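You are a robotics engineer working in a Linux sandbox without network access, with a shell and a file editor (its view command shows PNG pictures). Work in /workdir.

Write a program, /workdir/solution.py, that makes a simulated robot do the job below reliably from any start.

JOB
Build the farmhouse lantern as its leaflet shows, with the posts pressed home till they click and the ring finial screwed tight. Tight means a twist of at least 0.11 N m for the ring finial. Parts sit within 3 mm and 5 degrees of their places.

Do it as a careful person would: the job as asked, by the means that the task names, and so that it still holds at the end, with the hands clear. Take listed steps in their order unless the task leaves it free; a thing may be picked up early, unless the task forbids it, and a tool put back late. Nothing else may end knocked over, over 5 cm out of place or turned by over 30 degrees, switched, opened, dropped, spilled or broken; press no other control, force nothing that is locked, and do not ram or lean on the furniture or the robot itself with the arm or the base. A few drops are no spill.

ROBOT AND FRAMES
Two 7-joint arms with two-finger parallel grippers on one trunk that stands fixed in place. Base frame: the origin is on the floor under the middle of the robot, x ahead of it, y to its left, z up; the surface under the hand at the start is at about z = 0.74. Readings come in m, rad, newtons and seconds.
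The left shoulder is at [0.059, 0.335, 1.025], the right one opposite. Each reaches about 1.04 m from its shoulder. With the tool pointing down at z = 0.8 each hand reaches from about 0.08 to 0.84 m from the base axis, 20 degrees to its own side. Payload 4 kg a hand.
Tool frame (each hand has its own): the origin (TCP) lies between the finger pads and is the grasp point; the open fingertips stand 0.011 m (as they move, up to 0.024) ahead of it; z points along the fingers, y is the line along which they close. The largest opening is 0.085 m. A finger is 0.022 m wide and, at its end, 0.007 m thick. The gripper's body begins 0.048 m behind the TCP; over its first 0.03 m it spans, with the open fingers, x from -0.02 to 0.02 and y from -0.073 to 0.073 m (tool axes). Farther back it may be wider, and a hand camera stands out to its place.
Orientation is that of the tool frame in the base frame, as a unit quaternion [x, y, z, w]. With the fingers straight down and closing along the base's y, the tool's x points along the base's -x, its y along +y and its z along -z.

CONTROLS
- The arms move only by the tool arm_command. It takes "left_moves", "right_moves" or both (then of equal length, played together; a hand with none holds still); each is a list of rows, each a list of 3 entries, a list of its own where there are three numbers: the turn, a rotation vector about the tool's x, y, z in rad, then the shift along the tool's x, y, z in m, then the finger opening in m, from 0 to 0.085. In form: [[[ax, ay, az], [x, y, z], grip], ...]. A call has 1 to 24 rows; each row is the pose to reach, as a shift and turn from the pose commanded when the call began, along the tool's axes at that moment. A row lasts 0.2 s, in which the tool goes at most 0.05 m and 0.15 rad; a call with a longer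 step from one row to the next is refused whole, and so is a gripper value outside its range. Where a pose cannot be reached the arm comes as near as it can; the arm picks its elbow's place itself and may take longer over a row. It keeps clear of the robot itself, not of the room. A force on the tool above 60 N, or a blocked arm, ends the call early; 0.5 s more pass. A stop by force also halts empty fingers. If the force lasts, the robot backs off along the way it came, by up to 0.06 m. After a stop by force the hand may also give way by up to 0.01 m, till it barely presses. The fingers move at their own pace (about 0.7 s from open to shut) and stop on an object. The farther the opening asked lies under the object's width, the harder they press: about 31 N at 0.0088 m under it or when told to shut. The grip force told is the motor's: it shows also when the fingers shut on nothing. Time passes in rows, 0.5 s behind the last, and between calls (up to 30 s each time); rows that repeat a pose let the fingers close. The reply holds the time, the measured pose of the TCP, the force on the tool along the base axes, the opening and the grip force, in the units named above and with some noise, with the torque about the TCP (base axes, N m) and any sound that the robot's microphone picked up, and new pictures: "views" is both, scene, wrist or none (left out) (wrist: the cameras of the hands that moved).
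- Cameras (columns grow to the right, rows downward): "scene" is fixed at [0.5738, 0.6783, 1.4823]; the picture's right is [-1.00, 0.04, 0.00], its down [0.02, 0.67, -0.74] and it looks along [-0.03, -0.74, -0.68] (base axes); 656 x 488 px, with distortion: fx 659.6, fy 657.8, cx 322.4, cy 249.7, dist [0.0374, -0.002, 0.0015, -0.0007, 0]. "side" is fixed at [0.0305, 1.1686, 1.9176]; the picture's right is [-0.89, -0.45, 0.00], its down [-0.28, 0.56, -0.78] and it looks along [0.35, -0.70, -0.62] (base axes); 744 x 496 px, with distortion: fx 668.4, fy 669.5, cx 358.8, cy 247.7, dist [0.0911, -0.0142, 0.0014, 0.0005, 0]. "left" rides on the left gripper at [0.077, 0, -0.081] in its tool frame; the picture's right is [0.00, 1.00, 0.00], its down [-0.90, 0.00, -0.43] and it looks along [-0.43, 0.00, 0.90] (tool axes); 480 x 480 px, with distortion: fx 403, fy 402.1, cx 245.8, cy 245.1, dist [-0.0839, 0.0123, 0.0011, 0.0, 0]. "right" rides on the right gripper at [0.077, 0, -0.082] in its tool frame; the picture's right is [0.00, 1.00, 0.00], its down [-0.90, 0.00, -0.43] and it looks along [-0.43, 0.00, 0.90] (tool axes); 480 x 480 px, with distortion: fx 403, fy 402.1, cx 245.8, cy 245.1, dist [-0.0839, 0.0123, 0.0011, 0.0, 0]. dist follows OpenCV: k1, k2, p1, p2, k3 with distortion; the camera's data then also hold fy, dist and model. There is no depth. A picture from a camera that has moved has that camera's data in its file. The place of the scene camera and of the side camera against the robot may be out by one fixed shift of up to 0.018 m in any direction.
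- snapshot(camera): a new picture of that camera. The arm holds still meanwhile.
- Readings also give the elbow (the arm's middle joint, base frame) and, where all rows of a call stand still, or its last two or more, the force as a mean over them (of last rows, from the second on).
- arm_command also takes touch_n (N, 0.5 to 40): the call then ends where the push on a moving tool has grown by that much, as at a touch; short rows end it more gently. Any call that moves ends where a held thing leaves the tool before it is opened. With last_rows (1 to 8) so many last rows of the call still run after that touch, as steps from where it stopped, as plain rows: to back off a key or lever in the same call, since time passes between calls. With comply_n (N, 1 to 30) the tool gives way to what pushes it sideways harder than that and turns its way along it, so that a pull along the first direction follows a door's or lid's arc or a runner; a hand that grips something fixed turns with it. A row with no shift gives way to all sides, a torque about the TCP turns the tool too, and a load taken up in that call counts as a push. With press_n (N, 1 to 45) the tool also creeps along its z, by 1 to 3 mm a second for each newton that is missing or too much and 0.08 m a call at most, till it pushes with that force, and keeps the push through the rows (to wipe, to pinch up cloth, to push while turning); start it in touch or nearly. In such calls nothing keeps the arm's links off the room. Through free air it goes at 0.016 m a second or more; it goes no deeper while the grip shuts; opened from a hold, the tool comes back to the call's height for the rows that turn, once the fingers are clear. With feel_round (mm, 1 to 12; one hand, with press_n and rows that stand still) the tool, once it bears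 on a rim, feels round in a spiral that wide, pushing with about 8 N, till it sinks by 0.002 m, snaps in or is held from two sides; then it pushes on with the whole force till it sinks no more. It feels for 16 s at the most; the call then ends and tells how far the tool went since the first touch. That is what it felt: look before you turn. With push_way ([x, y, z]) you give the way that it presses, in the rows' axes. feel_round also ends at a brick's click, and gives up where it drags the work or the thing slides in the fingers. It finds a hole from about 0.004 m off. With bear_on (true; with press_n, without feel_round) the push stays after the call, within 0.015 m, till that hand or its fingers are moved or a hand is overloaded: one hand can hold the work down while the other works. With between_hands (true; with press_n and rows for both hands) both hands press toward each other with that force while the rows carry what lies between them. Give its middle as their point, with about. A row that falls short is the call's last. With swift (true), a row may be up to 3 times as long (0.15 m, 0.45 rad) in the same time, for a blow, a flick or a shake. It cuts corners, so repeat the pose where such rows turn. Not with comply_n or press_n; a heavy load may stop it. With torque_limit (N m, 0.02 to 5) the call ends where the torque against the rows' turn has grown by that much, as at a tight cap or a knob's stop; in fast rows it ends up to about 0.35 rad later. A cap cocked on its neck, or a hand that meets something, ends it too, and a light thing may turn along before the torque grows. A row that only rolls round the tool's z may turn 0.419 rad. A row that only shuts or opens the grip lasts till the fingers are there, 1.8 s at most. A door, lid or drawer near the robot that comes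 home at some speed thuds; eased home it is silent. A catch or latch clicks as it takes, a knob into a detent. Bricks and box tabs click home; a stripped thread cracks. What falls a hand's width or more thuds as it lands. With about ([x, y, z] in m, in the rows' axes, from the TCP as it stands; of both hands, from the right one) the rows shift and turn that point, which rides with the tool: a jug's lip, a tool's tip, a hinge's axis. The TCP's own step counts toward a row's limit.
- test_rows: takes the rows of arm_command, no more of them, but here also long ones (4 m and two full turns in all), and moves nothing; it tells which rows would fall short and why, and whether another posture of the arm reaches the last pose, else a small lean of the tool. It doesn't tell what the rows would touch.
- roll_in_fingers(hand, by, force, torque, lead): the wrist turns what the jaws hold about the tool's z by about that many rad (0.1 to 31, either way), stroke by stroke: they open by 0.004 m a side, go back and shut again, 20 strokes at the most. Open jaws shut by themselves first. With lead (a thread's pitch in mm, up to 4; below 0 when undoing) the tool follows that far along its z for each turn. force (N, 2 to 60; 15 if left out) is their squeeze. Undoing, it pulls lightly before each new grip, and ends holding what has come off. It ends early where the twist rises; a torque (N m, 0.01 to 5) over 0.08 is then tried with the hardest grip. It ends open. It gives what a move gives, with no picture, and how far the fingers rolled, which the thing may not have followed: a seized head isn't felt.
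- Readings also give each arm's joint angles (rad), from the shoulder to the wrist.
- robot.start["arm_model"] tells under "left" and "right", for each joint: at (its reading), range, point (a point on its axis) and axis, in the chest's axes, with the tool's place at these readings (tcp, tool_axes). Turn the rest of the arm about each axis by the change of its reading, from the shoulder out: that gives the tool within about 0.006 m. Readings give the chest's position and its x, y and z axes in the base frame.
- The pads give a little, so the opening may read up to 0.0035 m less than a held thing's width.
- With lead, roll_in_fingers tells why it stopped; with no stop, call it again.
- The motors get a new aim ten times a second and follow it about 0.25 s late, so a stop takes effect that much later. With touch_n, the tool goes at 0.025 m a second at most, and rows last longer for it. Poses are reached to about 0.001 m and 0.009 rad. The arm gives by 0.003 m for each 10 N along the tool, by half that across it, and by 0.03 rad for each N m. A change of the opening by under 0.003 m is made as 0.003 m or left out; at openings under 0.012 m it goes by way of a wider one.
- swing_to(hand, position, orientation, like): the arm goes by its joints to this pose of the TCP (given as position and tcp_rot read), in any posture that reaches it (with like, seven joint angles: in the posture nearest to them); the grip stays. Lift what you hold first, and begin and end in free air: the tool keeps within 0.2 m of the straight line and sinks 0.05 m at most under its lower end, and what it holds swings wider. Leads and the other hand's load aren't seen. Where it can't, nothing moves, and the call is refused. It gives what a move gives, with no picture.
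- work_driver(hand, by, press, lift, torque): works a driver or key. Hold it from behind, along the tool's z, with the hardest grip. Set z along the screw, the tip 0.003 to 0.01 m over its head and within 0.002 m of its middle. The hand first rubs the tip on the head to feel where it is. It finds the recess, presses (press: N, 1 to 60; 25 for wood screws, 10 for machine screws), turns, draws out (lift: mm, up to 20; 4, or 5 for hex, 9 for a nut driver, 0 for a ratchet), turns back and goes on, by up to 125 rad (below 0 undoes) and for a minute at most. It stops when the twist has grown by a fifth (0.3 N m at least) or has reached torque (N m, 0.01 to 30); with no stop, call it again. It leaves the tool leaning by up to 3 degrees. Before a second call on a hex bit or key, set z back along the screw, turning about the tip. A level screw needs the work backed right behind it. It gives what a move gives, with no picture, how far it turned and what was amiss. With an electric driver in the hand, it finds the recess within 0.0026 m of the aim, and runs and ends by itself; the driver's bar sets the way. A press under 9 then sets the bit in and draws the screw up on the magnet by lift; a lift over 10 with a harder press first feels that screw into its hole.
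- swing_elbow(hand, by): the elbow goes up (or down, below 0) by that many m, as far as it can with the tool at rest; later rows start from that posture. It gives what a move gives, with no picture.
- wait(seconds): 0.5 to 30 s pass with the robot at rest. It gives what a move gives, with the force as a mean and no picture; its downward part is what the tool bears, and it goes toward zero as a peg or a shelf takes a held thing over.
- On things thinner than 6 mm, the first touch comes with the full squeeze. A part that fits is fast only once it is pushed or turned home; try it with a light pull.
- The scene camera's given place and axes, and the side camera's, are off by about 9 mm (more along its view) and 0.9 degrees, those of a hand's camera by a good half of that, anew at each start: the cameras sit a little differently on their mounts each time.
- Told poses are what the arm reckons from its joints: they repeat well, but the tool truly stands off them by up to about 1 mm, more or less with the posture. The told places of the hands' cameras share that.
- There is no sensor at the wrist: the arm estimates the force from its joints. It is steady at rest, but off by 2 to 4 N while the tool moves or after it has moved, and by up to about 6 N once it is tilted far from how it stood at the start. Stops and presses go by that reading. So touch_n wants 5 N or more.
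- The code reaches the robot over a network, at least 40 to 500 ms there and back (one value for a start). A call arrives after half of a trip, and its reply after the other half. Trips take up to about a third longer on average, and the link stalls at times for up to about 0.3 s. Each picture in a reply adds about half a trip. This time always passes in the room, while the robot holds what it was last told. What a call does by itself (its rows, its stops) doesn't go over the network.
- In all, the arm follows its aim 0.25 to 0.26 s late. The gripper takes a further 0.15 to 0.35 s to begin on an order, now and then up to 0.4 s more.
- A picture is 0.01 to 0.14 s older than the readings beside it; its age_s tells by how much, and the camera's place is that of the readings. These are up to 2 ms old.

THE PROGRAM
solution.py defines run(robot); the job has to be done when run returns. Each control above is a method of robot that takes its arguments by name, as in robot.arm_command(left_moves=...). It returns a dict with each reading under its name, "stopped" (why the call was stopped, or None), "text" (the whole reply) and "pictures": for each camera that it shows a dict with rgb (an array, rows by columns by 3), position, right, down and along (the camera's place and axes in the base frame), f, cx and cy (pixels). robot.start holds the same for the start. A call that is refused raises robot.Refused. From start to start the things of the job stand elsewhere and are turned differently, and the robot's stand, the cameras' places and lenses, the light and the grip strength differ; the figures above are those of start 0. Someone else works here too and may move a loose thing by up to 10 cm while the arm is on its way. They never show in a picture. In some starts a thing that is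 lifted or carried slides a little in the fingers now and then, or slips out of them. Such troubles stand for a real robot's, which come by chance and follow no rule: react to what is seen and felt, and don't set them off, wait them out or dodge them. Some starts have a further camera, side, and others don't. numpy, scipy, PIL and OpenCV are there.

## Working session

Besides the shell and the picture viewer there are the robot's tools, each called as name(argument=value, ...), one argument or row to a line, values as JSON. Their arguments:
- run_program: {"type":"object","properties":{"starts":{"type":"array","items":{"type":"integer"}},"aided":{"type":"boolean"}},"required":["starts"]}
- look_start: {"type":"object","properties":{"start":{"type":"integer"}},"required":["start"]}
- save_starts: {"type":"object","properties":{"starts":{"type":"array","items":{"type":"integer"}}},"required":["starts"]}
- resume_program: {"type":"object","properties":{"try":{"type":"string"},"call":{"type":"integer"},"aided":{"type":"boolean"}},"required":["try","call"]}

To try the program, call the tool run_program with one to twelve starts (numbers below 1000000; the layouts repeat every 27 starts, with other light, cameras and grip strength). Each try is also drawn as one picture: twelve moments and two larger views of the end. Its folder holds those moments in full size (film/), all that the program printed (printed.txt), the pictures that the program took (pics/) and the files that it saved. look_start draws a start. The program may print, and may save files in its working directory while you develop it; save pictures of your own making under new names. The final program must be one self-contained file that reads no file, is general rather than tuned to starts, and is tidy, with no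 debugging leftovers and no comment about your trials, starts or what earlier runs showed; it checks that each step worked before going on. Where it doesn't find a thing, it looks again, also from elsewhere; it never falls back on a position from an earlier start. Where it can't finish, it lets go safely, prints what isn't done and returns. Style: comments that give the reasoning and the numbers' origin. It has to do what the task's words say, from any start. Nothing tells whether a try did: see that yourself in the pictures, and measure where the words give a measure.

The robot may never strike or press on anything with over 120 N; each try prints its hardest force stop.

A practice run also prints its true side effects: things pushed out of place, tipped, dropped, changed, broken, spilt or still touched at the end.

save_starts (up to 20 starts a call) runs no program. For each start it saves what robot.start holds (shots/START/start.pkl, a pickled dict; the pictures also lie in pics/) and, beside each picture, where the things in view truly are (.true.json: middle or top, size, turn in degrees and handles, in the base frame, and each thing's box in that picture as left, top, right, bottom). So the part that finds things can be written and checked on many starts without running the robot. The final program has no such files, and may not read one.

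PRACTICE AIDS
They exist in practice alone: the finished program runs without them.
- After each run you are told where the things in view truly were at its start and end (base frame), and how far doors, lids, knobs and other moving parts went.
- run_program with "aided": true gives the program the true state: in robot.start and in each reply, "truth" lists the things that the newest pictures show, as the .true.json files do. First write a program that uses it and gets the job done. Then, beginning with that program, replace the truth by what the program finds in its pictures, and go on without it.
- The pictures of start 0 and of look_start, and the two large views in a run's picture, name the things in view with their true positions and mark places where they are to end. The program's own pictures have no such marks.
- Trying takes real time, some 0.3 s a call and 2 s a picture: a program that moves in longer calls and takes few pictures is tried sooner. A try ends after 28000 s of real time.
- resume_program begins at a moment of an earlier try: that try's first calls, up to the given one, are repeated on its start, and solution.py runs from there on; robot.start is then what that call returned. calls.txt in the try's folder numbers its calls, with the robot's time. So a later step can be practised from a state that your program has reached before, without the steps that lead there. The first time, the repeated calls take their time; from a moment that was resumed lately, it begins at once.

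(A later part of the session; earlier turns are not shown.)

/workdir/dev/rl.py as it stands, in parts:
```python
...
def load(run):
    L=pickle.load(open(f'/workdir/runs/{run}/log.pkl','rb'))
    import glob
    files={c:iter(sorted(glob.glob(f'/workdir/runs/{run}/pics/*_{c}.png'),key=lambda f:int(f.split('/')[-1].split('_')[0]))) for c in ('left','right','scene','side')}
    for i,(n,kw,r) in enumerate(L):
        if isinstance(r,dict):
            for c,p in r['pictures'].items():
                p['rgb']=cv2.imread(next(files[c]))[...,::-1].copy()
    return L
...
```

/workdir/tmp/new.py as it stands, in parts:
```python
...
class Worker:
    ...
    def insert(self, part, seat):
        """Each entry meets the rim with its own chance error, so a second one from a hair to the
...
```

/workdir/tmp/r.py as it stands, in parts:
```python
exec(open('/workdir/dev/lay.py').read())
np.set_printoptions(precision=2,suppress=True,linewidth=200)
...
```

```bash
cd /workdir; awk -F'[][ ]' '$2>=274 && $2<=336' runs/021_start124/log.txt | cut -c1-200 | head -50; python3 dev/rl.py 021_start124 316 330 | cut -c1-200
```

```text
[274 500s]      refine panel edges 0.82 colour [0.71 0.92] moved [ 0.01  0.02 -0.1   0.32  1.64  0.14] vs truth [-0.3  2.3 -0.2] tilt 0.0/0
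[276 503s]      refine panel edges 0.84 colour [0.62 0.88] moved [ 0.01  0.    0.05 -0.12 -0.2   0.33] vs truth [-0.5  2.1  0.1] tilt 0.0/0
[279 509s]      take width 6.0 in hand [0.   0.28 0.   0.42 0.   0.04]
[281 513s] panel 1: swing_to was refused: it found no way there; nothing moved
[287 534s]      follow_lantern True vs truth [ 0.1 -0.7 -1.4] tilt 0.0/0 0.4s
[288 534s] panel 1: swing_to was refused: it found no way there; nothing moved
[294 558s]      follow_lantern True vs truth [ 0.2 -0.7 -1.3] tilt 0.0/0 0.4s
[295 558s] panel 1: swing_to was refused: it found no way there; nothing moved
[301 582s]      follow_lantern True vs truth [ 0.1 -0.6 -1.2] tilt 0.0/0 0.4s
[303 590s] panel 1: the panel can't be put on a bare spot
[308 605s]      follow_lantern True vs truth [ 0.1 -0.5 -1.3] tilt 0.0/0 0.3s
[309 605s] panel 1: swing_to was refused: it found no way there; nothing moved
[315 629s]      follow_lantern True vs truth [ 0.2 -0.5 -1.2] tilt 0.0/0 0.4s
[316 629s] panel 1: swing_to was refused: it found no way there; nothing moved
[322 652s]      follow_lantern True vs truth [ 0.1 -0.7 -1.5] tilt 0.0/0 0.4s
[324 660s] panel 1: the panel can't be put on a bare spot
[327 664s] panel 1: swing_to was refused: it found no way there; nothing moved
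[327 664s] Not done: panel 1, and the steps after it.
[329 669s] putting down: the panel can't be put on a bare spot
[332 683s]      arm_command left stopped in row 12 (left hand): the force on the to  F [0.2, -2.2, 0.1]
316 swing_to REFUSED it found no way there; nothing moved
317 swing r     634.9 [0.3595, -0.4102, 1.0997] [0.988, -0.128, 0.087, 0.01] F [-0.6, -0.2, 1.1] M [0.19, -0.01, 0.04] 0.0853 
318 swing r     640.7 [0.5307, 0.1147, 1.0787] [0.877, -0.233, 0.406, 0.11] F [1.3, 0.5, 0.5] M [-0.07, 0.08, -0.12] 0.0853 
319 snapshot right
320 swing r     646.5 [0.4884, 0.0392, 1.0526] [0.962, 0.249, 0.07, -0.084] F [-0.7, -0.3, 1.3] M [0.0, -0.17, -0.05] 0.0853 
321 swing r     652.0 [0.5582, -0.0789, 1.0793] [0.822, 0.382, 0.383, -0.18] F [1.4, -2.0, 2.3] M [-0.31, 0.55, 0.36] 0.0853 
322 snapshot right
323 swing r     660.0 [0.5653, 0.2302, 1.0864] [0.939, 0.168, 0.295, -0.05] F [0.6, -0.1, 0.9] M [-0.22, 0.1, -0.16] 0.0853 
324 snapshot right
325 swing r     664.2 [0.5307, 0.1147, 1.0798] [0.875, -0.234, 0.409, 0.11] F [1.3, 0.6, 1.4] M [-0.07, 0.47, -0.25] 0.0853 
326 snapshot right
327 swing_to REFUSED it found no way there; nothing moved
328 swing r     668.6 [0.5649, 0.2302, 1.0854] [0.94, 0.167, 0.294, -0.052] F [1.5, -1.5, 1.3] M [-0.02, 0.29, 0.07] 0.0853 
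329 snapshot right
330 arm_c l 24 [-16.3  -0.2  93.4] [0. 0. 0.] {'touch_n': 6} 674.7 [0.3599, 0.4102, 1.005] [0.988, 0.128, 0.086, -0.01] F [0.3, -2.4, -1.0] M [0.47, 0.05, 0.09] 0.006 
```

View /workdir/runs/021_start124/film.png

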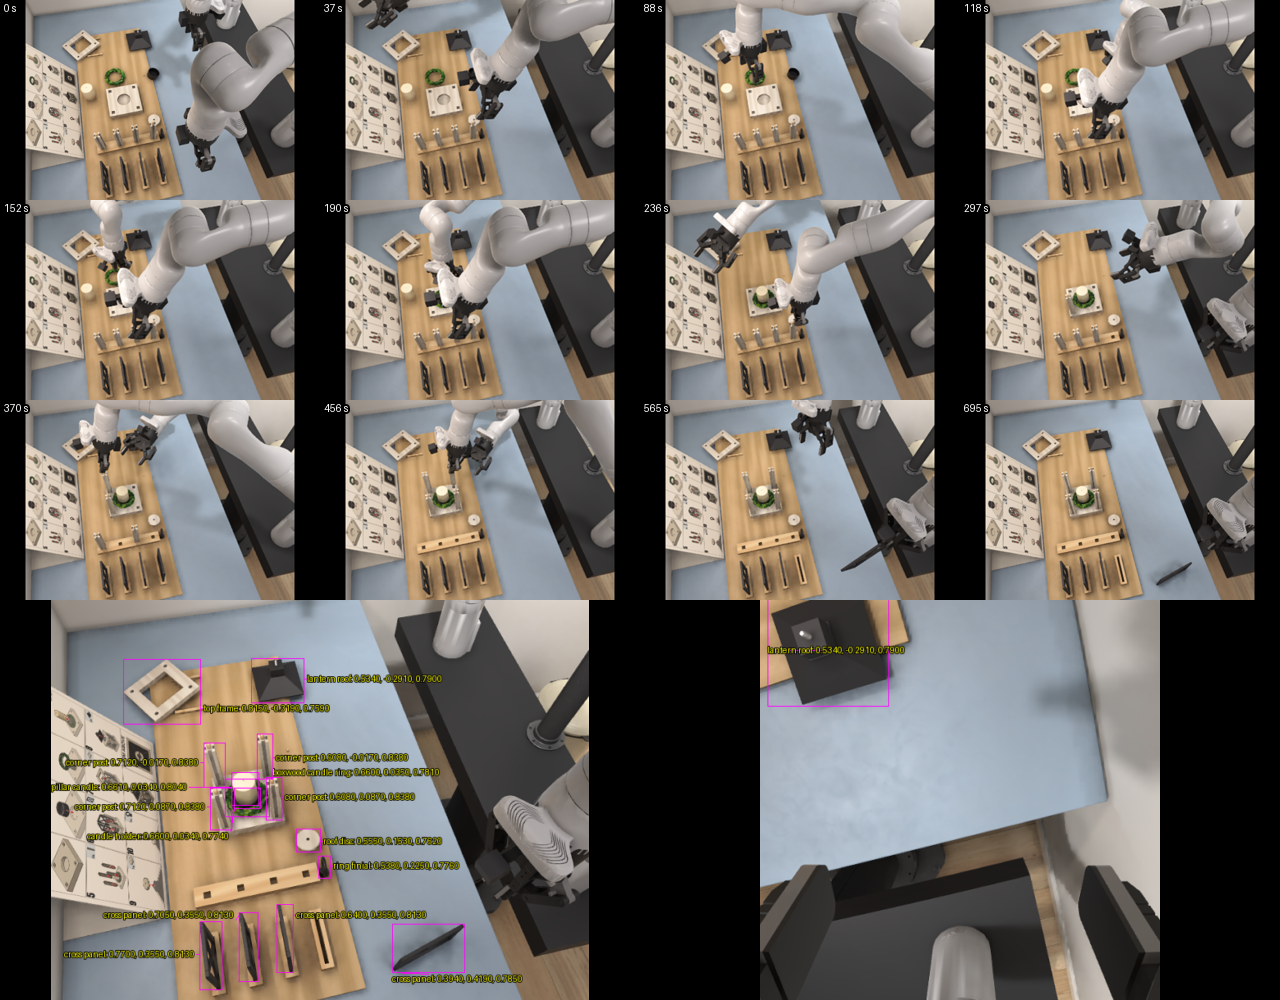

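```bash
cd /workdir; for s in 109 124 126 120 116 115 133 111; do echo == $s; grep -E "reach_in|press |snap|doesn't click" runs/021_start$s/log.txt | cut -c1-150 | grep -B1 -A1 -E "press |click" | head -22; done | cut -c1-150 | sed 's/     //' | head -120
```

```text
== 109
[171 301s] reach_in left lean 6 cam -15 at [0.72 0.04 0.93]
[173 305s] pressing post 1 home: the post doesn't click
[182 339s] reach_in left lean 6 cam -30 at [0.72 0.04 0.93]
[184 344s] arm_command left  ['heard: snap'] F [-2.3, 0.9, 25.4]
[184 344s] press 26 at [720.5  34.  928.8] F [-2.3  0.9 25.4] M [0.23 0.23 0.03]
[220 409s] reach_in right lean 6 cam 15 at [ 0.72 -0.06  0.93]
[222 413s] arm_command right  ['heard: snap'] F [-3.7, 0.1, 25.5]
[222 413s] press 26 at [720.5 -63.9 927.6] F [-3.7  0.1 25.5] M [-0.49 -0.3   0.09]
[255 465s] reach_in left lean 3 cam -0 at [0.62 0.04 0.93]
[257 470s] arm_command left  ['heard: snap'] F [-2.6, 6.3, 26.5]
[257 470s] press 26 at [617.3  37.8 927.9] F [-2.6  6.3 26.5] M [-0.07  0.4  -0.04]
[290 514s] reach_in left lean 3 cam -15 at [ 0.61 -0.07  0.93]
[292 518s] arm_command left  ['heard: snap'] F [-2.1, 1.8, 25.9]
[292 518s] press 26 at [616.5 -69.2 928.2] F [-2.1  1.8 25.9] M [0.23 0.27 0.14]
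[545 973s] press 6 at [ 654.   -17.8 1048.8] F [-3.  -0.2  5.5] M [ 0.37 -0.17  0.08]
[572 1048s] press 6 at [ 654.5  -17.8 1048.4] F [-2.3  1.2  5.5] M [-0.14 -0.16  0.17]
[579 1075s] reach_in right lean 4 cam 69 at [ 0.66 -0.02  1.03]
== 124
[148 278s] reach_in left lean 6 cam -15 at [0.72 0.08 0.93]
[150 283s] pressing post 1 home: the post doesn't click
[159 317s] reach_in left lean 6 cam -15 at [0.72 0.08 0.93]
[161 322s] arm_command left  ['heard: snap'] F [-2.0, 0.9, 25.9]
[161 322s] press 26 at [722.  85. 928.] F [-2.   0.9 25.9] M [ 0.44 -0.03  0.23]
[195 377s] reach_in left lean 9 cam -30 at [ 0.72 -0.02  0.93]
[197 382s] arm_command left  ['heard: snap'] F [-1.9, -1.0, 25.0]
[197 382s] press 26 at [719.  -21.4 929. ] F [-1.9 -1.  25. ] M [0.29 0.16 0.11]
[228 424s] reach_in left lean 3 cam 0 at [0.62 0.09 0.93]
[230 429s] arm_command left  ['heard: snap'] F [-4.8, 1.7, 26.8]
[230 429s] press 26 at [618.   85.8 927.4] F [-4.8  1.7 26.8] M [0.61 0.17 0.23]
[263 477s] reach_in left lean 3 cam -15 at [ 0.62 -0.02  0.93]
[265 482s] arm_command left  ['heard: snap'] F [-4.1, 2.2, 26.4]
[265 482s] press 26 at [617.7 -19.6 927.6] F [-4.1  2.2 26.4] M [0.63 0.14 0.16]
== 126
[174 376s] reach_in left lean 6 cam -15 at [ 0.67 -0.01  0.93]
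[176 380s] pressing post 1 home: the post doesn't click
[188 421s] reach_in left lean 6 cam -30 at [ 0.67 -0.02  0.93]
[190 427s] arm_command left  ['heard: snap'] F [-3.2, 2.0, 26.0]
[190 427s] press 26 at [667.6 -17.3 928.8] F [-3.2  2.  26. ] M [-0.27  0.19 -0.22]
[226 498s] reach_in right lean 3 cam 15 at [ 0.67 -0.12  0.93]
[228 502s] pressing post 2 home: the post doesn't click
[237 532s] reach_in right lean 3 cam 45 at [ 0.67 -0.11  0.93]
[239 537s] pressing post 2 home: the post doesn't click
[248 568s] reach_in right lean 3 cam 45 at [ 0.67 -0.11  0.93]
[250 573s] pressing post 2 home: the post doesn't click
[259 604s] reach_in right lean 3 cam 45 at [ 0.67 -0.11  0.93]
[261 609s] pressing post 2 home: the post doesn't click
[270 640s] reach_in right lean 3 cam 45 at [ 0.67 -0.11  0.93]
[272 645s] pressing post 2 home: the post doesn't click
[281 676s] reach_in right lean 3 cam 45 at [ 0.67 -0.11  0.93]
[283 681s] pressing post 2 home: the post doesn't click
[292 712s] reach_in right lean 3 cam 45 at [ 0.67 -0.11  0.93]
[294 716s] pressing post 2 home: the post doesn't click
[303 748s] reach_in right lean 3 cam 45 at [ 0.67 -0.11  0.93]
[305 753s] arm_command right  ['heard: snap'] F [-4.1, -2.0, 25.8]
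[305 753s] press 26 at [ 668.5 -110.8  927.9] F [-4.1 -2.  25.8] M [-0.04  0.03  0.06]
== 120
== 116
[180 354s] arm_command left  ['heard: snap'] F [-1.1, 0.6, 25.2]
[180 354s] press 26 at [718.5 -16.8 928.4] F [-1.1  0.6 25.2] M [-0.04  0.13 -0.19]
[215 414s] reach_in right lean 6 cam 15 at [ 0.72 -0.12  0.93]
[217 419s] arm_command right  ['heard: snap'] F [-1.6, -2.2, 24.9]
[217 419s] press 26 at [ 722.8 -115.7  927.4] F [-1.6 -2.2 24.9] M [-0.5   0.02  0.02]
[250 471s] reach_in left lean 3 cam -0 at [ 0.62 -0.01  0.93]
[252 476s] arm_command left  ['heard: snap'] F [-2.9, 3.0, 25.8]
[252 476s] press 26 at [618.2 -14.  927.1] F [-2.9  3.  25.8] M [0.24 0.21 0.06]
== 115
[152 277s] reach_in right lean 3 cam 15 at [ 0.67 -0.11  0.93]
[154 281s] pressing post 1 home: the post doesn't click
[163 310s] reach_in right lean 3 cam 60 at [ 0.67 -0.11  0.93]
[165 315s] arm_command right  ['heard: snap'] F [-0.7, -1.8, 25.9]
[165 315s] press 26 at [ 667.8 -104.1  927.8] F [-0.7 -1.8 25.9] M [-0.12  0.81 -0.08]
[200 364s] reach_in right lean 3 cam 0 at [ 0.67 -0.22  0.93]
[202 368s] arm_command right  ['heard: snap'] F [0.0, -1.2, 25.9]
[202 368s] press 26 at [ 672.5 -216.4  926.8] F [ 0.  -1.2 25.9] M [0.01 0.46 0.07]
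[236 419s] reach_in left lean 3 cam -15 at [ 0.57 -0.12  0.93]
[238 424s] arm_command left  ['heard: snap'] F [-2.2, 2.1, 25.2]
[238 424s] press 26 at [ 566.4 -115.3  927.5] F [-2.2  2.1 25.2] M [0.49 0.49 0.  ]
[273 478s] reach_in right lean 3 cam 15 at [ 0.57 -0.21  0.93]
[275 483s] arm_command right  ['heard: snap'] F [-3.1, -2.9, 25.6]
[275 483s] press 26 at [ 569.3 -214.8  927.4] F [-3.1 -2.9 25.6] M [-0.01  0.33  0.  ]
[532 918s] press 6 at [ 609.6 -164.3 1027.8] F [ 2.  -1.7  5. ] M [-0.09  0.38 -0.36]
== 133
[171 351s] arm_command right  ['heard: snap'] F [-2.2, -0.8, 26.3]
[171 351s] press 26 at [671.4 -58.2 927.8] F [-2.2 -0.8 26.3] M [-0.16  0.46  0.14]
[207 418s] reach_in right lean 3 cam 15 at [ 0.67 -0.16  0.93]
[209 423s] arm_command right  ['heard: snap'] F [-1.8, -0.2, 26.2]
[209 423s] press 26 at [ 673.7 -165.1  927.3] F [-1.8 -0.2 26.2] M [-0.54  0.07  0.1 ]
[242 473s] reach_in left lean 3 cam -15 at [ 0.57 -0.07  0.93]
[244 478s] arm_command left  ['heard: snap'] F [-2.1, 2.6, 26.0]
[244 478s] press 26 at [567.8 -65.5 927.7] F [-2.1  2.6 26. ] M [ 0.46 -0.06  0.1 ]
[280 537s] reach_in right lean 3 cam 15 at [ 0.57 -0.17  0.93]
[282 541s] arm_command right  ['heard: snap'] F [-2.0, -1.0, 26.2]
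[282 541s] press 26 at [ 568.2 -165.   927.5] F [-2.  -1.  26.2] M [-0.42  0.08  0.08]
== 111
[219 477s] arm_command left  ['heard: snap'] F [-1.6, 1.4, 25.8]
[219 477s] press 26 at [673.7  34.  927.4] F [-1.6  1.4 25.8] M [ 0.33  0.15 -0.03]
[255 540s] reach_in right lean 3 cam 30 at [ 0.67 -0.06  0.93]
[257 545s] arm_command right  ['heard: snap'] F [-2.6, -1.9, 26.0]
[257 545s] press 26 at [671.7 -63.4 927.9] F [-2.6 -1.9 26. ] M [-0.17  0.3   0.08]
[290 595s] reach_in left lean 3 cam 0 at [0.57 0.04 0.93]
[292 600s] arm_command left  ['heard: snap'] F [-2.6, 3.2, 26.2]
[292 600s] press 26 at [568.8  35.4 927.7] F [-2.6  3.2 26.2] M [ 0.31  0.23 -0.06]
[317 634s] arm_command left stopped in row 1 (left hand): the force on the too ['heard: snap'] F [-0.2, -1.9, -4.6]
[658 1269s] press 6 at [ 605.7  -20.  1028.9] F [-1.4 -1.8  5.6] M [-0.26 -0.23 -0.5 ]
```

```bash
cd /workdir; python3 dev/rl.py 021_start126 225 228 | cut -c1-200; python3 dev/rl.py 021_start126 236 239 | cut -c1-200;  python3 dev/rl.py 021_start126 302 306 | cut -c1-200; python3 dev/rl.py 021_start109 170 173 | cut -c1-200; python3 dev/rl.py 021_start109 181 185 | cut -c1-200;  python3 dev/rl.py 021_start111 217 220 | cut -c1-200
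```

```text
225 swing r     494.6 [0.669, -0.1143, 0.973] [0.991, 0.131, 0.025, -0.003] F [-0.5, -1.3, -1.0] M [0.23, -0.19, 0.07] 0.0118 
226 arm_c r 11 [-1.8  0.6 40.3] [0.  0.1 0.1] {'touch_n': 6} 497.6 [0.6696, -0.1151, 0.9318] [0.991, 0.131, 0.025, -0.003] F [-1.3, -0.8, 1.1] M [0.13, -0.2, 0.17] 0.0118 
227 arm_c r 9 [-0.4 -0.   8. ] [0. 0. 0.] {'touch_n': 6} 500.2 [0.6702, -0.115, 0.9287] [0.991, 0.131, 0.027, -0.001] F [-0.8, -0.6, 5.5] M [-0.19, -0.22, 0.24] 0.0126 
228 arm_c r 5 [  2.4   0.2 -44.9] [0. 0. 0.]  502.0 [0.6698, -0.1154, 0.9699] [0.991, 0.131, 0.026, -0.002] F [-0.4, -1.7, -3.1] M [-0.02, -0.06, 0.1] 0.0118 
236 swing r     529.4 [0.6668, -0.1116, 0.9728] [0.923, 0.384, 0.024, -0.011] F [-1.7, -2.9, 0.4] M [0.3, -0.25, 0.25] 0.0118 
237 arm_c r 11 [-1.9 -0.  40.1] [-0.1 -0.   0.2] {'touch_n': 6} 532.4 [0.667, -0.1117, 0.9321] [0.925, 0.38, 0.025, -0.011] F [-0.4, -2.3, 1.0] M [0.39, -0.14, 0.14] 0.0118 
238 arm_c r 9 [-0.4  0.   8. ] [0. 0. 0.] {'touch_n': 6} 535.0 [0.6677, -0.1111, 0.9289] [0.924, 0.38, 0.026, -0.011] F [-0.5, -1.9, 6.1] M [0.15, -0.09, 0.02] 0.0118 
239 arm_c r 5 [  2.5  -0.  -44.9] [0. 0. 0.]  536.8 [0.6673, -0.1113, 0.9698] [0.925, 0.38, 0.025, -0.011] F [-1.3, -1.7, -1.6] M [0.11, -0.2, -0.16] 0.0118 
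302 swing r     745.2 [0.6668, -0.1112, 0.9727] [0.924, 0.383, 0.024, -0.011] F [-0.8, -2.6, 1.3] M [0.25, -0.03, 0.3] 0.0126 
303 arm_c r 10 [-2.1  0.2 39.9] [-0.1 -0.   0. ] {'touch_n': 6} 748.0 [0.6672, -0.1114, 0.9326] [0.924, 0.383, 0.025, -0.011] F [-1.0, -0.6, 1.4] M [0.13, 0.01, 0.34] 0.0126 
304 arm_c r 9 [-0.4  0.   8. ] [0. 0. 0.] {'touch_n': 6} 751.0 [0.6676, -0.1111, 0.9291] [0.924, 0.383, 0.024, -0.011] F [-1.0, -0.7, 1.7] M [0.02, -0.35, 0.17] 0.0126 STOP
305 arm_c r 8 [0. 0. 0.] [0. 0. 0.] {'press_n': 26} 753.4 [0.6685, -0.1108, 0.9279] [0.923, 0.383, 0.031, -0.011] F [-4.1, -2.0, 25.8] M [-0.04, 0.03, 0.06] 0.0126 
306 arm_c r 5 [  3.    0.2 -44.9] [0. 0. 0.]  755.2 [0.6675, -0.111, 0.952] [0.924, 0.383, 0.025, -0.011] F [-0.9, -0.2, -0.2] M [0.03, -0.13, 0.24] 0.0126 
170 swing l     298.3 [0.7185, 0.036, 0.9707] [0.989, -0.132, 0.066, 0.011] F [2.0, 0.7, -0.3] M [-0.06, 0.12, 0.01] 0.0125 
171 arm_c l 10 [-5.2 -0.6 38.9] [ 0.3 -1.7 -0.2] {'touch_n': 6} 300.9 [0.7189, 0.0364, 0.9321] [0.99, -0.128, 0.052, 0.009] F [1.5, 1.4, -1.6] M [-0.24, 0.14, 0.14] 0.0125 
172 arm_c l 9 [-0.8 -0.   8. ] [0. 0. 0.] {'touch_n': 6} 303.4 [0.7189, 0.0368, 0.9295] [0.99, -0.128, 0.054, 0.009] F [1.2, 1.2, 4.1] M [-0.02, 0.09, 0.1] 0.0125 
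173 arm_c l 5 [  4.9   0.2 -44.7] [0. 0. 0.]  305.0 [0.7191, 0.0368, 0.9688] [0.991, -0.128, 0.05, 0.008] F [1.0, 0.6, -2.8] M [-0.09, 0.15, -0.06] 0.0125 
181 swing l     336.6 [0.7173, 0.0348, 0.9716] [0.963, -0.26, 0.063, 0.015] F [0.8, 1.4, -2.7] M [-0.31, 0.05, 0.04] 0.0125 
182 arm_c l 10 [-4.5  0.  39.3] [-0.2 -1.4 -0.2] {'touch_n': 6} 339.2 [0.7181, 0.035, 0.9323] [0.965, -0.255, 0.05, 0.016] F [0.1, 0.5, -1.5] M [-0.17, -0.02, 0.17] 0.0125 
183 arm_c l 9 [-0.8 -0.   8. ] [0. 0. 0.] {'touch_n': 6} 341.9 [0.7186, 0.0347, 0.9301] [0.965, -0.255, 0.052, 0.015] F [0.2, -0.7, -0.6] M [0.06, 0.03, 0.04] 0.0125 STOP
184 arm_c l 8 [0. 0. 0.] [0. 0. 0.] {'press_n': 26} 344.2 [0.7205, 0.034, 0.9288] [0.965, -0.255, 0.063, 0.017] F [-2.3, 0.9, 25.4] M [0.23, 0.23, 0.03] 0.0125 
185 arm_c l 5 [  5.9   0.  -44.6] [0. 0. 0.]  345.9 [0.7192, 0.0338, 0.9471] [0.965, -0.255, 0.052, 0.015] F [1.9, -0.2, -2.6] M [-0.09, 0.25, -0.07] 0.0125 
217 arm_c l 11 [-2.8 -0.2 40.5] [-0.   0.   0.1] {'touch_n': 6} 472.9 [0.6699, 0.0342, 0.9311] [0.991, -0.13, 0.025, 0.002] F [-0.6, -0.7, -1.3] M [0.03, 0.0, -0.14] 0.012 
218 arm_c l 9 [-0.4  0.   8. ] [0. 0. 0.] {'touch_n': 6} 475.0 [0.6709, 0.034, 0.9291] [0.991, -0.13, 0.025, 0.002] F [-1.1, -0.6, 0.8] M [0.03, -0.14, -0.13] 0.012 STOP
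219 arm_c l 8 [0. 0. 0.] [0. 0. 0.] {'press_n': 26} 477.3 [0.6737, 0.034, 0.9274] [0.991, -0.129, 0.037, 0.001] F [-1.6, 1.4, 25.8] M [0.33, 0.15, -0.03] 0.0124 
220 arm_c l 5 [  3.3  -0.3 -44.9] [0. 0. 0.]  478.9 [0.6715, 0.0339, 0.9487] [0.991, -0.13, 0.026, 0.003] F [0.9, 0.6, -0.8] M [-0.08, 0.28, -0.12] 0.012 
```

```bash
cd /workdir; f(){ awk -F'[][ ]' -v a=$2 -v b=$3 '$2>=a && $2<=b' runs/021_start$1/log.txt | sed 's/     //' | cut -c1-${4:-190}; }; f 109 505 584; echo; f 115 515 543
```

```text
[505 881s] approach right take lean 0 cam 91 at [ 0.7  -0.25  0.79] | leave lean 0 cam -0 at [ 0.66 -0.01  1.03]
[505 881s] viewpoint left lean 95 cam 120 at [0.61 0.08 0.99] 1.0s
[509 893s] refine ring finial edges 0.77 colour [0.75 1.  ] moved [-0.05 -0.   -0.35  0.32 -0.82  0.61] vs truth [ 0.2 -0.6 -0.6] tilt 0.0/0
[511 896s] refine ring finial edges 0.74 colour [0.78 1.  ] moved [-0.01  0.   -0.11 -0.16 -0.09 -0.03] vs truth [ 0.1 -0.5 -0.6] tilt 0.0/0
[513 899s] refine ring finial edges 0.77 colour [0.86 0.93] moved [ 0.   -0.    0.47 -0.33  0.17  0.26] vs truth [ 0.3 -0.1 -0.3] tilt 0.0/0
[515 902s] take width 6.6 in hand [ 0.   -0.08  0.    0.56  0.    0.39]
[519 909s] measure ring finial agree 0.34 lantern 0.95 own [-0.13 -1.17  0.12  2.99 -0.26 -0.08] base [ 0.01 -0.02  0.04 -0.04  0.05 -0.49] 0.3s
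[519 909s] align feet [ 2.91 -0.17 38.3 ] turn [-2.97  4.45 -0.27] vs truth [ 2.5 -1.  19.9] tilt 5.4/7
[522 913s] arm_command right stopped in row 2 (right hand): the force on the to  F [-2.6, 0.7, 0.9]
[522 913s] ring finial: the ring finial met something over its seat
[529 938s] follow_lantern True vs truth [-0.7  0.2 -0.5] tilt 0.1/0 0.4s
[531 949s] viewpoint left lean 95 cam 100 at [0.64 0.09 0.99] 0.8s
[535 960s] measure ring finial agree 0.28 lantern 0.95 own [-0.1   0.56  0.11 -0.26 -0.03  0.11] base [-0.01  0.05 -0.07 -0.14 -0.16 -0.03] 0.3s
[535 960s] slides [-0.1   0.56  0.11 -1.61 -0.03 15.05] 0.0s
[535 960s] measure ring finial agree 0.68 lantern 0.96 own [-0.21  1.2  -0.03 -3.33  0.01  5.5 ] base [-0.01  0.06 -0.07 -0.15 -0.17 -0.03] 0.3s
[535 960s] align feet [-0.83  1.9  17.63] turn [-1.88  5.77 -0.14] vs truth [ 0.1  0.3 -0.9] tilt 6.1/6
[541 964s] measure ring finial agree 0.71 lantern 0.96 own [-0.03  0.25  0.07 -0.18 -0.01 -0.11] base [-0.01 -0.02  0.03 -0.26 -0.06 -0.1 ] 0.3s
[541 964s] align feet [ 0.39  0.03 12.43] turn [-2.43  5.43 -0.37] vs truth [ 0.1  0.1 -1.2] tilt 6.0/6
[543 968s] sink True feet [-0.29 -0.43  8.61] turn [-2.66  4.97 -0.26]
[544 971s] roll -168  -> False at -137 z 1048.8 F [-2.4 -0.3  2.4] M [ 0.36 -0.17  0.05] open 6.6
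[545 973s] press 6 at [ 654.   -17.8 1048.8] F [-3.  -0.2  5.5] M [ 0.37 -0.17  0.08]
[546 982s] roll 280 {'press_n': 6, 'torque_limit': 0.35} -> False at 137 z 1048.8 F [-3.5 -0.4  6.4] M [ 0.03 -0.46  0.25] open 6.6
[548 982s] measure ring finial agree 0.70 lantern 0.96 own [-0.35 -0.99 -0.66  0.9   0.28 -0.7 ] base [ 0.   -0.03  0.34  0.2  -0.16  0.31] 0.3s
[548 982s] align feet [ 0.72 -0.08  7.89] turn [ 0.48 -5.27 68.36] vs truth [ 0.2  0.2 -0.4] tilt 5.0/5
[548 982s] ring finial: the finial has missed the stud
[556 1012s] follow_lantern True vs truth [-0.5 -0.2  0. ] tilt 0.1/0 0.4s
[558 1023s] viewpoint left lean 95 cam 100 at [0.64 0.09 0.99] 1.3s
[562 1035s] measure ring finial agree 0.72 lantern 0.98 own [ 0.19  0.61 -0.14 -0.66 -0.17  0.  ] base [-0.08  0.05  0.1  -0.8  -0.33 -0.32] 0.3s
[562 1035s] align feet [ 0.62  0.24 39.  ] turn [-3.46  6.93 -0.03] vs truth [-0.7  0.2 -0.4] tilt 7.8/8
[568 1040s] measure ring finial agree 0.72 lantern 0.98 own [-0.02 -0.48 -0.02  0.5  -0.04 -0.07] base [-0.01 -0.   -0.01  0.41  0.02 -0.32] 0.3s
[568 1040s] align feet [-0.58 -0.33 11.86] turn [-2.55  4.26  0.04] vs truth [-0.2  0.1 -0.7] tilt 5.0/5
[570 1043s] sink True feet [-0.38 -0.32  8.33] turn [-1.98  4.26  0.04]
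[571 1046s] roll -168  -> False at -138 z 1048.4 F [-1.   1.1  2.8] M [-0.05 -0.07  0.19] open 6.6
[572 1048s] press 6 at [ 654.5  -17.8 1048.4] F [-2.3  1.2  5.5] M [-0.14 -0.16  0.17]
[573 1056s] roll 280 {'press_n': 6, 'torque_limit': 0.35} -> False at 138 z 1047.5 F [-0.1  2.3  5.3] M [-0.01 -0.58  0.  ] open 6.6
[575 1056s] measure ring finial agree 0.67 lantern 0.98 own [-1.41  3.89  0.11 -0.9   0.27 -0.44] base [ 0.01 -0.09  0.16 -0.64  0.25  0.54] 0.3s
[575 1056s] align feet [ 0.15 -0.32  6.64] turn [-0.76 -0.57 68.35] vs truth [ 0.   0.5 -0.3] tilt 1.0/0
[579 1075s] reach_in right lean 4 cam 69 at [ 0.66 -0.02  1.03]
[583 1085s] measure ring finial agree 0.30 lantern 0.77 own [ -0.     0.   111.65   0.     0.     0.  ] base [-0.03  0.09 -0.04  1.2  -0.57 -0.27] 0.2s
[583 1085s] gauge_free ring finial False error [-0.89 -0.05 -0.   -0.24 -0.27  0.  ] vs truth [ 3.  -0.5 -5.3] tilt 1.0/5
[583 1085s] ring finial: the finial has come off the stud

[516 898s] refine ring finial edges 0.75 colour [0.86 0.94] moved [ 0.01  0.   -0.19 -0.25  0.05  0.28] vs truth [ 0.2 -0.3 -0.3] tilt 0.0/0
[518 900s] take width 6.8 in hand [ 0.   -0.1   0.    0.44  0.   -0.08]
[522 906s] measure ring finial agree 0.72 lantern 0.91 own [-0.3  -0.56 -0.28  0.42 -0.13 -0.21] base [-0.06 -0.03 -0.13  0.19 -0.68  0.14] 0.4s
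[522 906s] align feet [ 0.41  0.04 38.2 ] turn [-0.28  0.64  0.06] vs truth [ 0.5 -0.  -0.7] tilt 0.7/0
[528 911s] measure ring finial agree 0.71 lantern 0.92 own [-0.07  0.3  -0.09 -0.13 -0.01 -0.06] base [ 0.02  0.01 -0.07  0.09  0.19  0.23] 0.4s
[528 911s] align feet [ 0.05 -0.82 11.85] turn [-0.15 -0.35  0.28] vs truth [ 0.9  0.1 -0.8] tilt 0.4/1
[530 913s] sink True feet [0.34 0.05 6.84] turn [-0.03  0.11 -0.18]
[531 917s] roll -157  -> False at -127 z 1028.0 F [ 1.  -2.4  3.1] M [-0.1   0.37 -0.4 ] open 7.2
[532 918s] press 6 at [ 609.6 -164.3 1027.8] F [ 2.  -1.7  5. ] M [-0.09  0.38 -0.36]
[533 926s] roll 280 {'press_n': 6, 'torque_limit': 0.35} -> False at 129 z 1027.2 F [ 0.2 -1.6  5.5] M [-0.25  0.18  0.05] open 6.8
[535 926s] measure ring finial agree 0.74 lantern 0.25 own [-0.07 -0.09 -0.22 -0.21  0.01  0.19] base [ 0.02 -0.07 -0.47 -0.14 -0.58  0.12] 0.3s
[535 926s] ring finial: the lantern is no longer where it was
[543 952s] follow_lantern False vs truth [ 0.1 -0.1  0.3] tilt 0.0/0 4.7s
[543 952s] seek base 0 4.9s 
[543 952s] ring finial: the lantern is not to be seen
```

```bash
cd /workdir; python3 dev/rl.py 021_start115 527 536 | cut -c1-200; python3 dev/rl.py 021_start111 654 661 | cut -c1-200; cat > dev/pp.py <<'E'
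import sys;sys.path.insert(0,'/workdir/dev')
from rl import *
L=load(sys.argv[1]);ims=[]
for i in map(int,sys.argv[2:]):
    for c,p in L[i][2]['pictures'].items():
        im=cv2.resize(p['rgb'],(480,480))[...,::-1].copy();cv2.putText(im,f'{i} {c}',(5,20),0,0.6,(0,0,255),2);ims.append(im)
n=min(len(ims),3 if len(ims)!=4 else 2)
while len(ims)%n: ims.append(ims[0]*0)
cv2.imwrite('/workdir/tmp/v.png',np.vstack([np.hstack(ims[i:i+n]) for i in range(0,len(ims),n)]))
E
python3 dev/pp.py 021_start115 527 528 534 535
```

```text
527 snapshot right
528 snapshot left
529 arm_c r 1 [ 0.3 -0.2  1.9] [ 0.1 -0.3  0.1]  912.0 [0.6095, -0.1643, 1.0312] [1.0, -0.005, 0.002, -0.003] F [2.2, -1.5, 2.5] M [0.17, 0.31, 0.0] 0.0068 
530 arm_c r 4 [-0.1  0.   3.4] [ 0.  0. -0.] {'touch_n': 6} 913.4 [0.6097, -0.1642, 1.0283] [1.0, -0.005, 0.002, -0.003] F [2.0, -0.3, 3.2] M [-0.06, 0.33, -0.04] 0.0068 
531 arm_c r 14 [0. 0. 0.] [   0.    -0.  -156.9]  916.7 [0.6096, -0.1647, 1.028] [0.203, 0.979, 0.002, 0.002] F [1.0, -2.4, 3.1] M [-0.1, 0.37, -0.4] 0.0072 
532 arm_c r 6 [0. 0. 0.] [0. 0. 0.] {'press_n': 6} 918.5 [0.6096, -0.1643, 1.0278] [0.202, 0.979, 0.002, 0.002] F [2.0, -1.7, 5.0] M [-0.09, 0.38, -0.36] 0.0072 
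533 arm_c r 24 [0. 0. 0.] [ -0.  -0. -80.] {'press_n': 6, 'torque_limit': 0.35} 926.4 [0.6096, -0.1641, 1.0272] [-0.478, 0.878, 0.0, 0.002] F [0.2, -1.6, 5.5] M [-0.25, 0.18, 0.05] 0.0068 
534 snapshot right
535 snapshot left
536 arm_c r 4 [ -0.1  -0.1 -32. ] [0. 0. 0.]  928.3 [0.6089, -0.1651, 1.0568] [-0.474, 0.88, 0.003, 0.005] F [0.7, -1.7, -0.6] M [0.17, 0.2, -0.09] 0.0068 
654 snapshot left
655 arm_c r 2 [-0.  -0.1  2.4] [0.4 0.6 0.2]  1263.5 [0.6043, -0.0181, 1.0307] [0.72, 0.694, -0.006, -0.008] F [1.1, 0.0, 1.0] M [-0.13, 0.08, 0.08] 0.0068 
656 arm_c r 4 [-0.2  0.1  3.3] [0. 0. 0.] {'touch_n': 6} 1265.0 [0.6042, -0.0189, 1.0292] [0.72, 0.694, -0.005, -0.007] F [0.6, 0.4, 3.9] M [-0.18, 0.16, 0.05] 0.0068 
657 arm_c r 7 [0. 0. 0.] [  0.    0.  -82.2]  1267.0 [0.6058, -0.0201, 1.029] [0.098, 0.995, 0.001, -0.009] F [-1.1, -1.3, 4.3] M [-0.24, -0.22, -0.58] 0.0076 
658 arm_c r 6 [0. 0. 0.] [0. 0. 0.] {'press_n': 6} 1268.9 [0.6057, -0.02, 1.0289] [0.098, 0.995, 0.001, -0.008] F [-1.4, -1.8, 5.6] M [-0.26, -0.23, -0.5] 0.0076 
659 arm_c r 24 [0. 0. 0.] [ -0.  -0. -80.] {'press_n': 6, 'torque_limit': 0.35} 1276.8 [0.6051, -0.0185, 1.028] [-0.574, 0.819, 0.009, -0.001] F [-2.5, -0.9, 5.6] M [0.02, -0.63, -0.02] 0.0068 
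660 snapshot right
661 snapshot left
```

View /workdir/tmp/v.png

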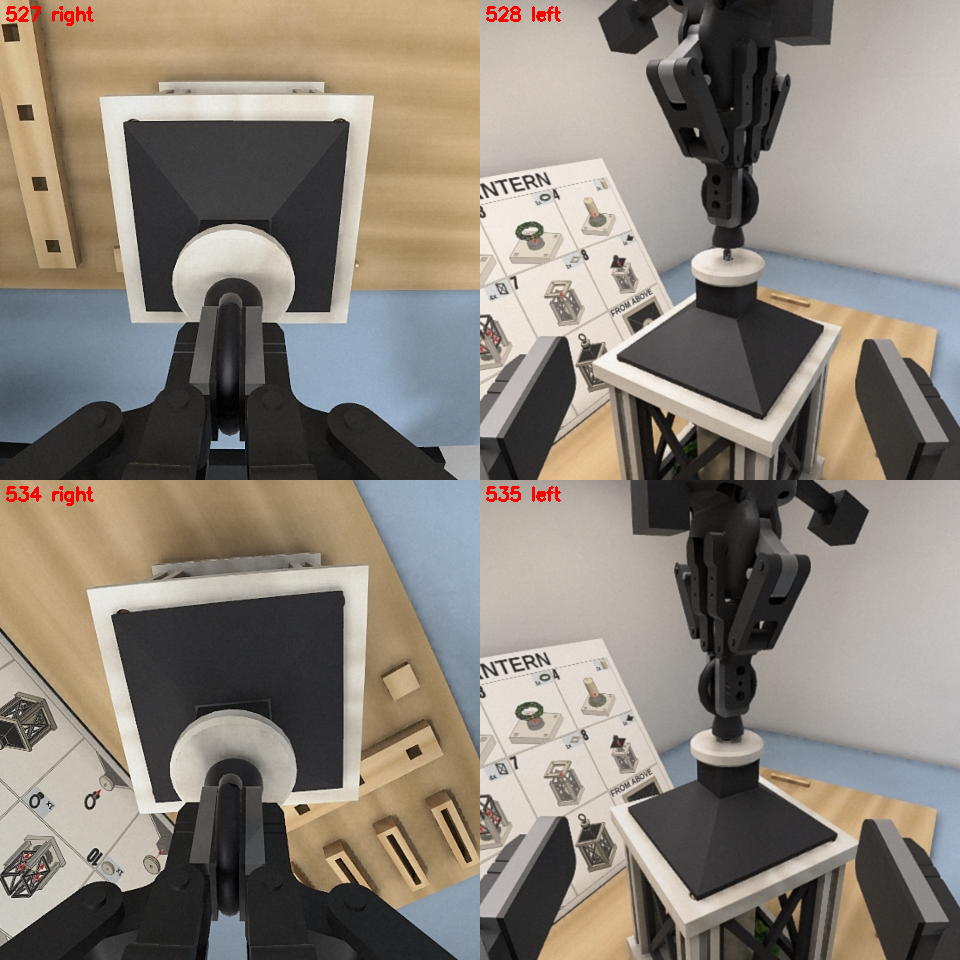

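```bash
cd /workdir; cat > dev/lg <<'E'
#!/bin/bash
awk -F'[][ ]' -v a=$2 -v b=$3 '$2>=a && $2<=b' /workdir/runs/$1/log.txt | sed 's/     //;s/: the force on the too* *//' | cut -c1-${4:-175}
E
chmod +x dev/lg; dev/lg 021_start116 254 322 | head -60; dev/lg 021_start116 386 412
```

```text
[256 482s] approach left take lean 14 cam 8 at [0.71 0.12 0.88] | leave lean 14 cam 0 at [ 0.61 -0.12  0.89]
[256 482s] viewpoint right lean 75 cam 60 at [ 0.56 -0.2   0.81] 0.5s
[258 484s] refine post edges 0.91 colour [0.7 1. ] moved [-0.02 -0.06 -7.59 -1.9   2.36  0.12] vs truth [ 0.4  0.  -1.8] tilt 0.0/0
[260 487s] refine post edges 0.90 colour [0.69 1.  ] moved [ 0.02  0.04  0.01 -0.28 -0.17 -0.06] vs truth [ 0.2 -0.1 -1.8] tilt 0.0/0
[262 490s] refine post edges 0.88 colour [0.6  0.99] moved [-0.03 -0.02  0.09  0.3  -0.1   0.14] vs truth [ 0.5 -0.2 -1.7] tilt 0.0/0
[264 493s] take width 19.9 in hand [ 0.   -0.13  0.    0.19  0.    0.27]
[268 498s] measure post agree 0.36 lantern 0.91 own [-0.78 -2.01  0.27  1.59 -0.32 -1.04] base [-0.01  0.03  0.02  0.32  0.21 -0.79] 0.3s
[268 498s] slides [-0.78 -2.01  0.27 -1.29 -0.32 10.6 ] 0.1s
[268 498s] measure post agree 0.42 lantern 0.91 own [ 1.05  1.43  0.08 -3.43  0.62  3.93] base [-0.01  0.02  0.02  0.31  0.2  -0.77] 0.3s
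[268 498s] align feet [-2.28  0.78 33.17] turn [-0.44 -0.83 -0.19] vs truth [-1.7  0.  -2.4] tilt 0.9/1
[274 504s] measure post agree 0.40 lantern 0.90 own [ 0.21  1.51 -1.31 -3.67 -0.17  3.25] base [ 0.02  0.   -0.01 -0.1  -0.27  0.33] 0.3s
[274 504s] align feet [ 1.71 -0.46 10.77] turn [0.23 1.7  1.66] vs truth [-3.2  0.3 -6.5] tilt 1.7/2
[278 510s] arm_command left stopped in row 5 (left hand)F [-0.6, 0.0, 1.0]
[278 510s] sink False feet [ 0.62 -0.01  5.85] turn [ 0.09  0.1  -0.4 ]
[283 516s] arm_command left stopped in row 4 (left hand)F [-0.3, 0.1, 1.1]
[283 516s] sink False feet [0.33 0.34 5.76] turn [-0.12 -0.01 -0.26]
[286 517s] measure post agree 0.39 lantern 0.89 own [ 0.27 -0.67 -0.47  0.02  0.02  0.29] base [ 0.01 -0.   -0.05  0.02 -0.05 -0.12] 0.3s
[286 517s] align feet [-1.47 -0.18 14.73] turn [-0.21 -0.57  0.88] vs truth [-3.4  0.1 -6.7] tilt 0.6/1
[290 523s] arm_command left stopped in row 5 (left hand)F [0.0, 0.8, 1.8]
[290 523s] sink False feet [-0.8  -0.13  5.62] turn [-0.06 -0.22  0.17]
[295 529s] arm_command left stopped in row 4 (left hand)F [-0.2, -0.2, 1.6]
[295 529s] sink False feet [-0.1   0.07  5.62] turn [-0.06 -0.22  0.17]
[298 530s] measure post agree 0.38 lantern 0.89 own [ 0.13 -0.05 -0.76 -0.11 -0.02  0.98] base [ 0.   -0.    0.03 -0.    0.27 -0.06] 0.3s
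[298 530s] align feet [-0.85 -0.46 13.8 ] turn [-0.06  0.3   0.34] vs truth [-2.9  0.2 -7.7] tilt 0.3/0
[302 536s] arm_command left stopped in row 7 (left hand)F [0.4, 0.6, 2.2]
[302 536s] sink False feet [-1.14 -0.08  4.61] turn [-0.13 -0.28 -0.12]
[307 543s] arm_command left stopped in row 6 (left hand)F [0.5, 0.8, 1.8]
[307 543s] sink False feet [-0.06  0.11  4.51] turn [ 0.03 -0.17  0.21]
[310 544s] measure post agree 0.38 lantern 0.89 own [ 0.06 -0.18 -0.34 -0.3  -0.04  0.44] base [-0.    0.    0.02 -0.53  0.03 -0.71] 0.3s
[310 544s] align feet [-0.47 -0.46 15.1 ] turn [-0.01  0.12  0.08] vs truth [-3.8  0.3 -8.1] tilt 0.1/0
[314 550s] arm_command left stopped in row 6 (left hand)F [-0.1, 0.9, 1.3]
[314 550s] sink False feet [0.03 0.03 4.8 ] turn [-0.12  0.12  0.09]
[319 557s] arm_command left stopped in row 6 (left hand)F [-0.9, -0.4, 2.3]
[319 557s] sink False feet [0.43 0.13 4.6 ] turn [-0.12  0.12  0.09]
[320 558s] post 4: the post doesn't go in
[387 668s] arm_command left stopped in row 4 (left hand)F [-0.3, -0.4, 0.5]
[387 668s] sink False feet [1.03 0.44 5.68] turn [0.1  0.38 0.05]
[388 669s] post 4: the post doesn't go in
[391 676s] swing_to left stopped (left hand): the held thing left the tool; ['heard: thud'] F [-0.6, -0.5, -0.8]
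[391 676s] post 4: stopped (left hand): the held thing left the tool; the commanded pose is now the measured one
[398 702s] follow_lantern True vs truth [ 1.4 -0.7 -1.6] tilt 0.0/0 0.3s
[398 702s] measure post agree 0.26 lantern 0.85 own [ 0.17  0.71 -0.55 -0.57  0.32  0.09] base [ 0.02 -0.03  0.02 -0.67  0.1   0.1 ] 0.3s
[398 702s] gauge_free post False error [0. 0. 0. 0. 0. 0.] vs truth [-102.6   -0.6   -1.6] tilt 0.0/0
[401 707s] seek post 1 4.3s vs truth [ 1.1 -0.1 -0.7] tilt 90.0/90
[403 718s] approach left take lean 7 cam 9 at [0.43 0.43 0.77] | leave lean 56 cam -120 at [0.52 0.03 0.92]
[404 718s] refine post edges 0.92 colour [0.91 1.  ] moved [ 0.04 -0.    0.02  0.34 -0.06 -0.79] vs truth [ 0.3 -0.3 -1. ] tilt 90.0/90
[406 721s] refine post edges 0.92 colour [0.91 0.96] moved [ 0.02  0.06  0.01 -0.13  0.47 -0.09] vs truth [ 0.2  0.1 -1. ] tilt 90.1/90
[408 724s] refine post edges 0.94 colour [0.92 0.9 ] moved [-0.   -0.02 -0.    0.18  0.03 -0.34] vs truth [-0.2  0.1 -1.1] tilt 90.0/90
[410 727s] take width 19.9 in hand [0.   0.31 0.   0.41 0.   0.34]
[412 733s] post 4: swing_to was refused: it found no way there; nothing moved
```

```bash
cd /workdir; cat dev/replay.py dev/h.py; ls runs/021_start116; python3 dev/pp.py 021_start116 267 268 273 274
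```

```text
"""replay(run, upto): runs that try's own code on its logged replies; returns its globals and the builder."""
import sys,os,pickle,numpy as np
sys.path.insert(0,'/workdir/dev')
from rl import load
class Done(BaseException): pass
class Tape:
    class Refused(Exception): pass
    def __init__(s,L,upto): s.L=L;s.i=0;s.upto=upto;s.start=L[0][2]
    def __getattr__(s,name):
        def f(**kw):
            s.i+=1
            if s.i>s.upto or s.i>=len(s.L): raise Done()
            n,k,r=s.L[s.i]
            if n!=name: print('DIVERGED at',s.i,n,name);raise Done()
            if isinstance(r,str): raise s.Refused(r)
            return r
        return f
def replay(run,upto=10**9,code=None,echo=False):
    G={};src=code or f'/workdir/runs/{run}/solution.py'
    exec(compile(open(src).read(),src,'exec'),G)
    G['_STATE'].update(offline=True,echo=echo);made=[]
    old=G['Worker'].__init__
    def init(s,r): made.append(s);old(s,r)
    G['Worker'].__init__=init
    try: G['run'](Tape(load(run),upto))
    except Done: pass
    return {k:v for k,v in G.items() if k not in('print','__builtins__')},made[0]
import sys,pickle,glob,time
import numpy as np
np.set_printoptions(precision=3,suppress=True,linewidth=170)
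for _f in sorted(glob.glob('/workdir/src/[a-z]_*.py')): exec(compile(open(_f).read(),_f,'exec'),globals())
from PIL import Image
def six(T): s=to_six(T); return np.r_[s[:3]/DEG,s[3:]/MM]
def draw(view,sights,scale=2,crop=None,gamma=0.8,rgb=None):
    im=(255*((view.picture['rgb'] if rgb is None else rgb)/255.)**gamma).astype(np.uint8)
    im=cv2.resize(im,None,fx=scale,fy=scale,interpolation=cv2.INTER_CUBIC)
    pts=[]
    for s in sights:
        if s.view is not view or not len(s.samples): continue
        s.measure(2.2)
        for a,o,c in zip(s.at,s.offset,s.clear):
            col=(0,255,0) if abs(o)<1.2 and c>0.25 else (255,0,0)
            cv2.circle(im,tuple(np.round(((a+0.5)*scale-0.5)*16).astype(int)),12,col,-1,cv2.LINE_AA,4)
        pts.append(s.at)
    if crop=='auto' and pts:
        p=np.vstack(pts);lo=np.maximum(p.min(0)-12,0).astype(int);hi=(p.max(0)+12).astype(int);crop=(lo[0],lo[1],hi[0],hi[1])
    if crop and crop!='auto': im=im[crop[1]*scale:crop[3]*scale,crop[0]*scale:crop[2]*scale]
    return im
def save(ims,cols=None,path='/workdir/tmp/a.png',maxw=1900):
    cols=cols or len(ims); rows=[]
    for k in range(0,len(ims),cols):
        r=ims[k:k+cols];H=max(o.shape[0] for o in r)
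        rows.append(np.hstack([np.pad(o,((0,H-o.shape[0]+2),(0,2),(0,0))) for o in r]))
    W=max(r.shape[1] for r in rows)
    M=np.vstack([np.pad(r,((0,0),(0,W-r.shape[1]),(0,0))) for r in rows])
    f=min(1,maxw/M.shape[1],1500/M.shape[0])
    if f<1: M=cv2.resize(M,None,fx=f,fy=f,interpolation=cv2.INTER_AREA)
    Image.fromarray(M).save(path)
class Still:
    Refused=RuntimeError
    def __init__(s,start): s.start=start
TRUE={'base':'lantern base','candle holder':'candle holder','wreath':'boxwood candle ring','candle':'pillar candle','post':'corner post','panel':'cross panel','top frame':'top frame','roof':'lantern roof','disc':'roof disc','ring finial':'ring finial'}
def versus(kind,T,truth):
    c=apply(T,kind.shape.middle);L=[t for t in truth if t['name']==TRUE[kind.name]]
    if not L: return 'no truth'
    t=min(L,key=lambda t:norm(np.array(t['centre'])-c))
    return f"{kind.name:13s} d {np.round((c-t['centre'])*1000,1)} tilt {tilt_of(T)/DEG:.1f}/{t['tilt']} yaw {wrap(yaw_of(T)/DEG-t['yaw'],90) if kind.turns else 0:.1f}"
calls.txt
film
film.png
log.pkl
log.txt
pics
printed.txt
solution.py
```

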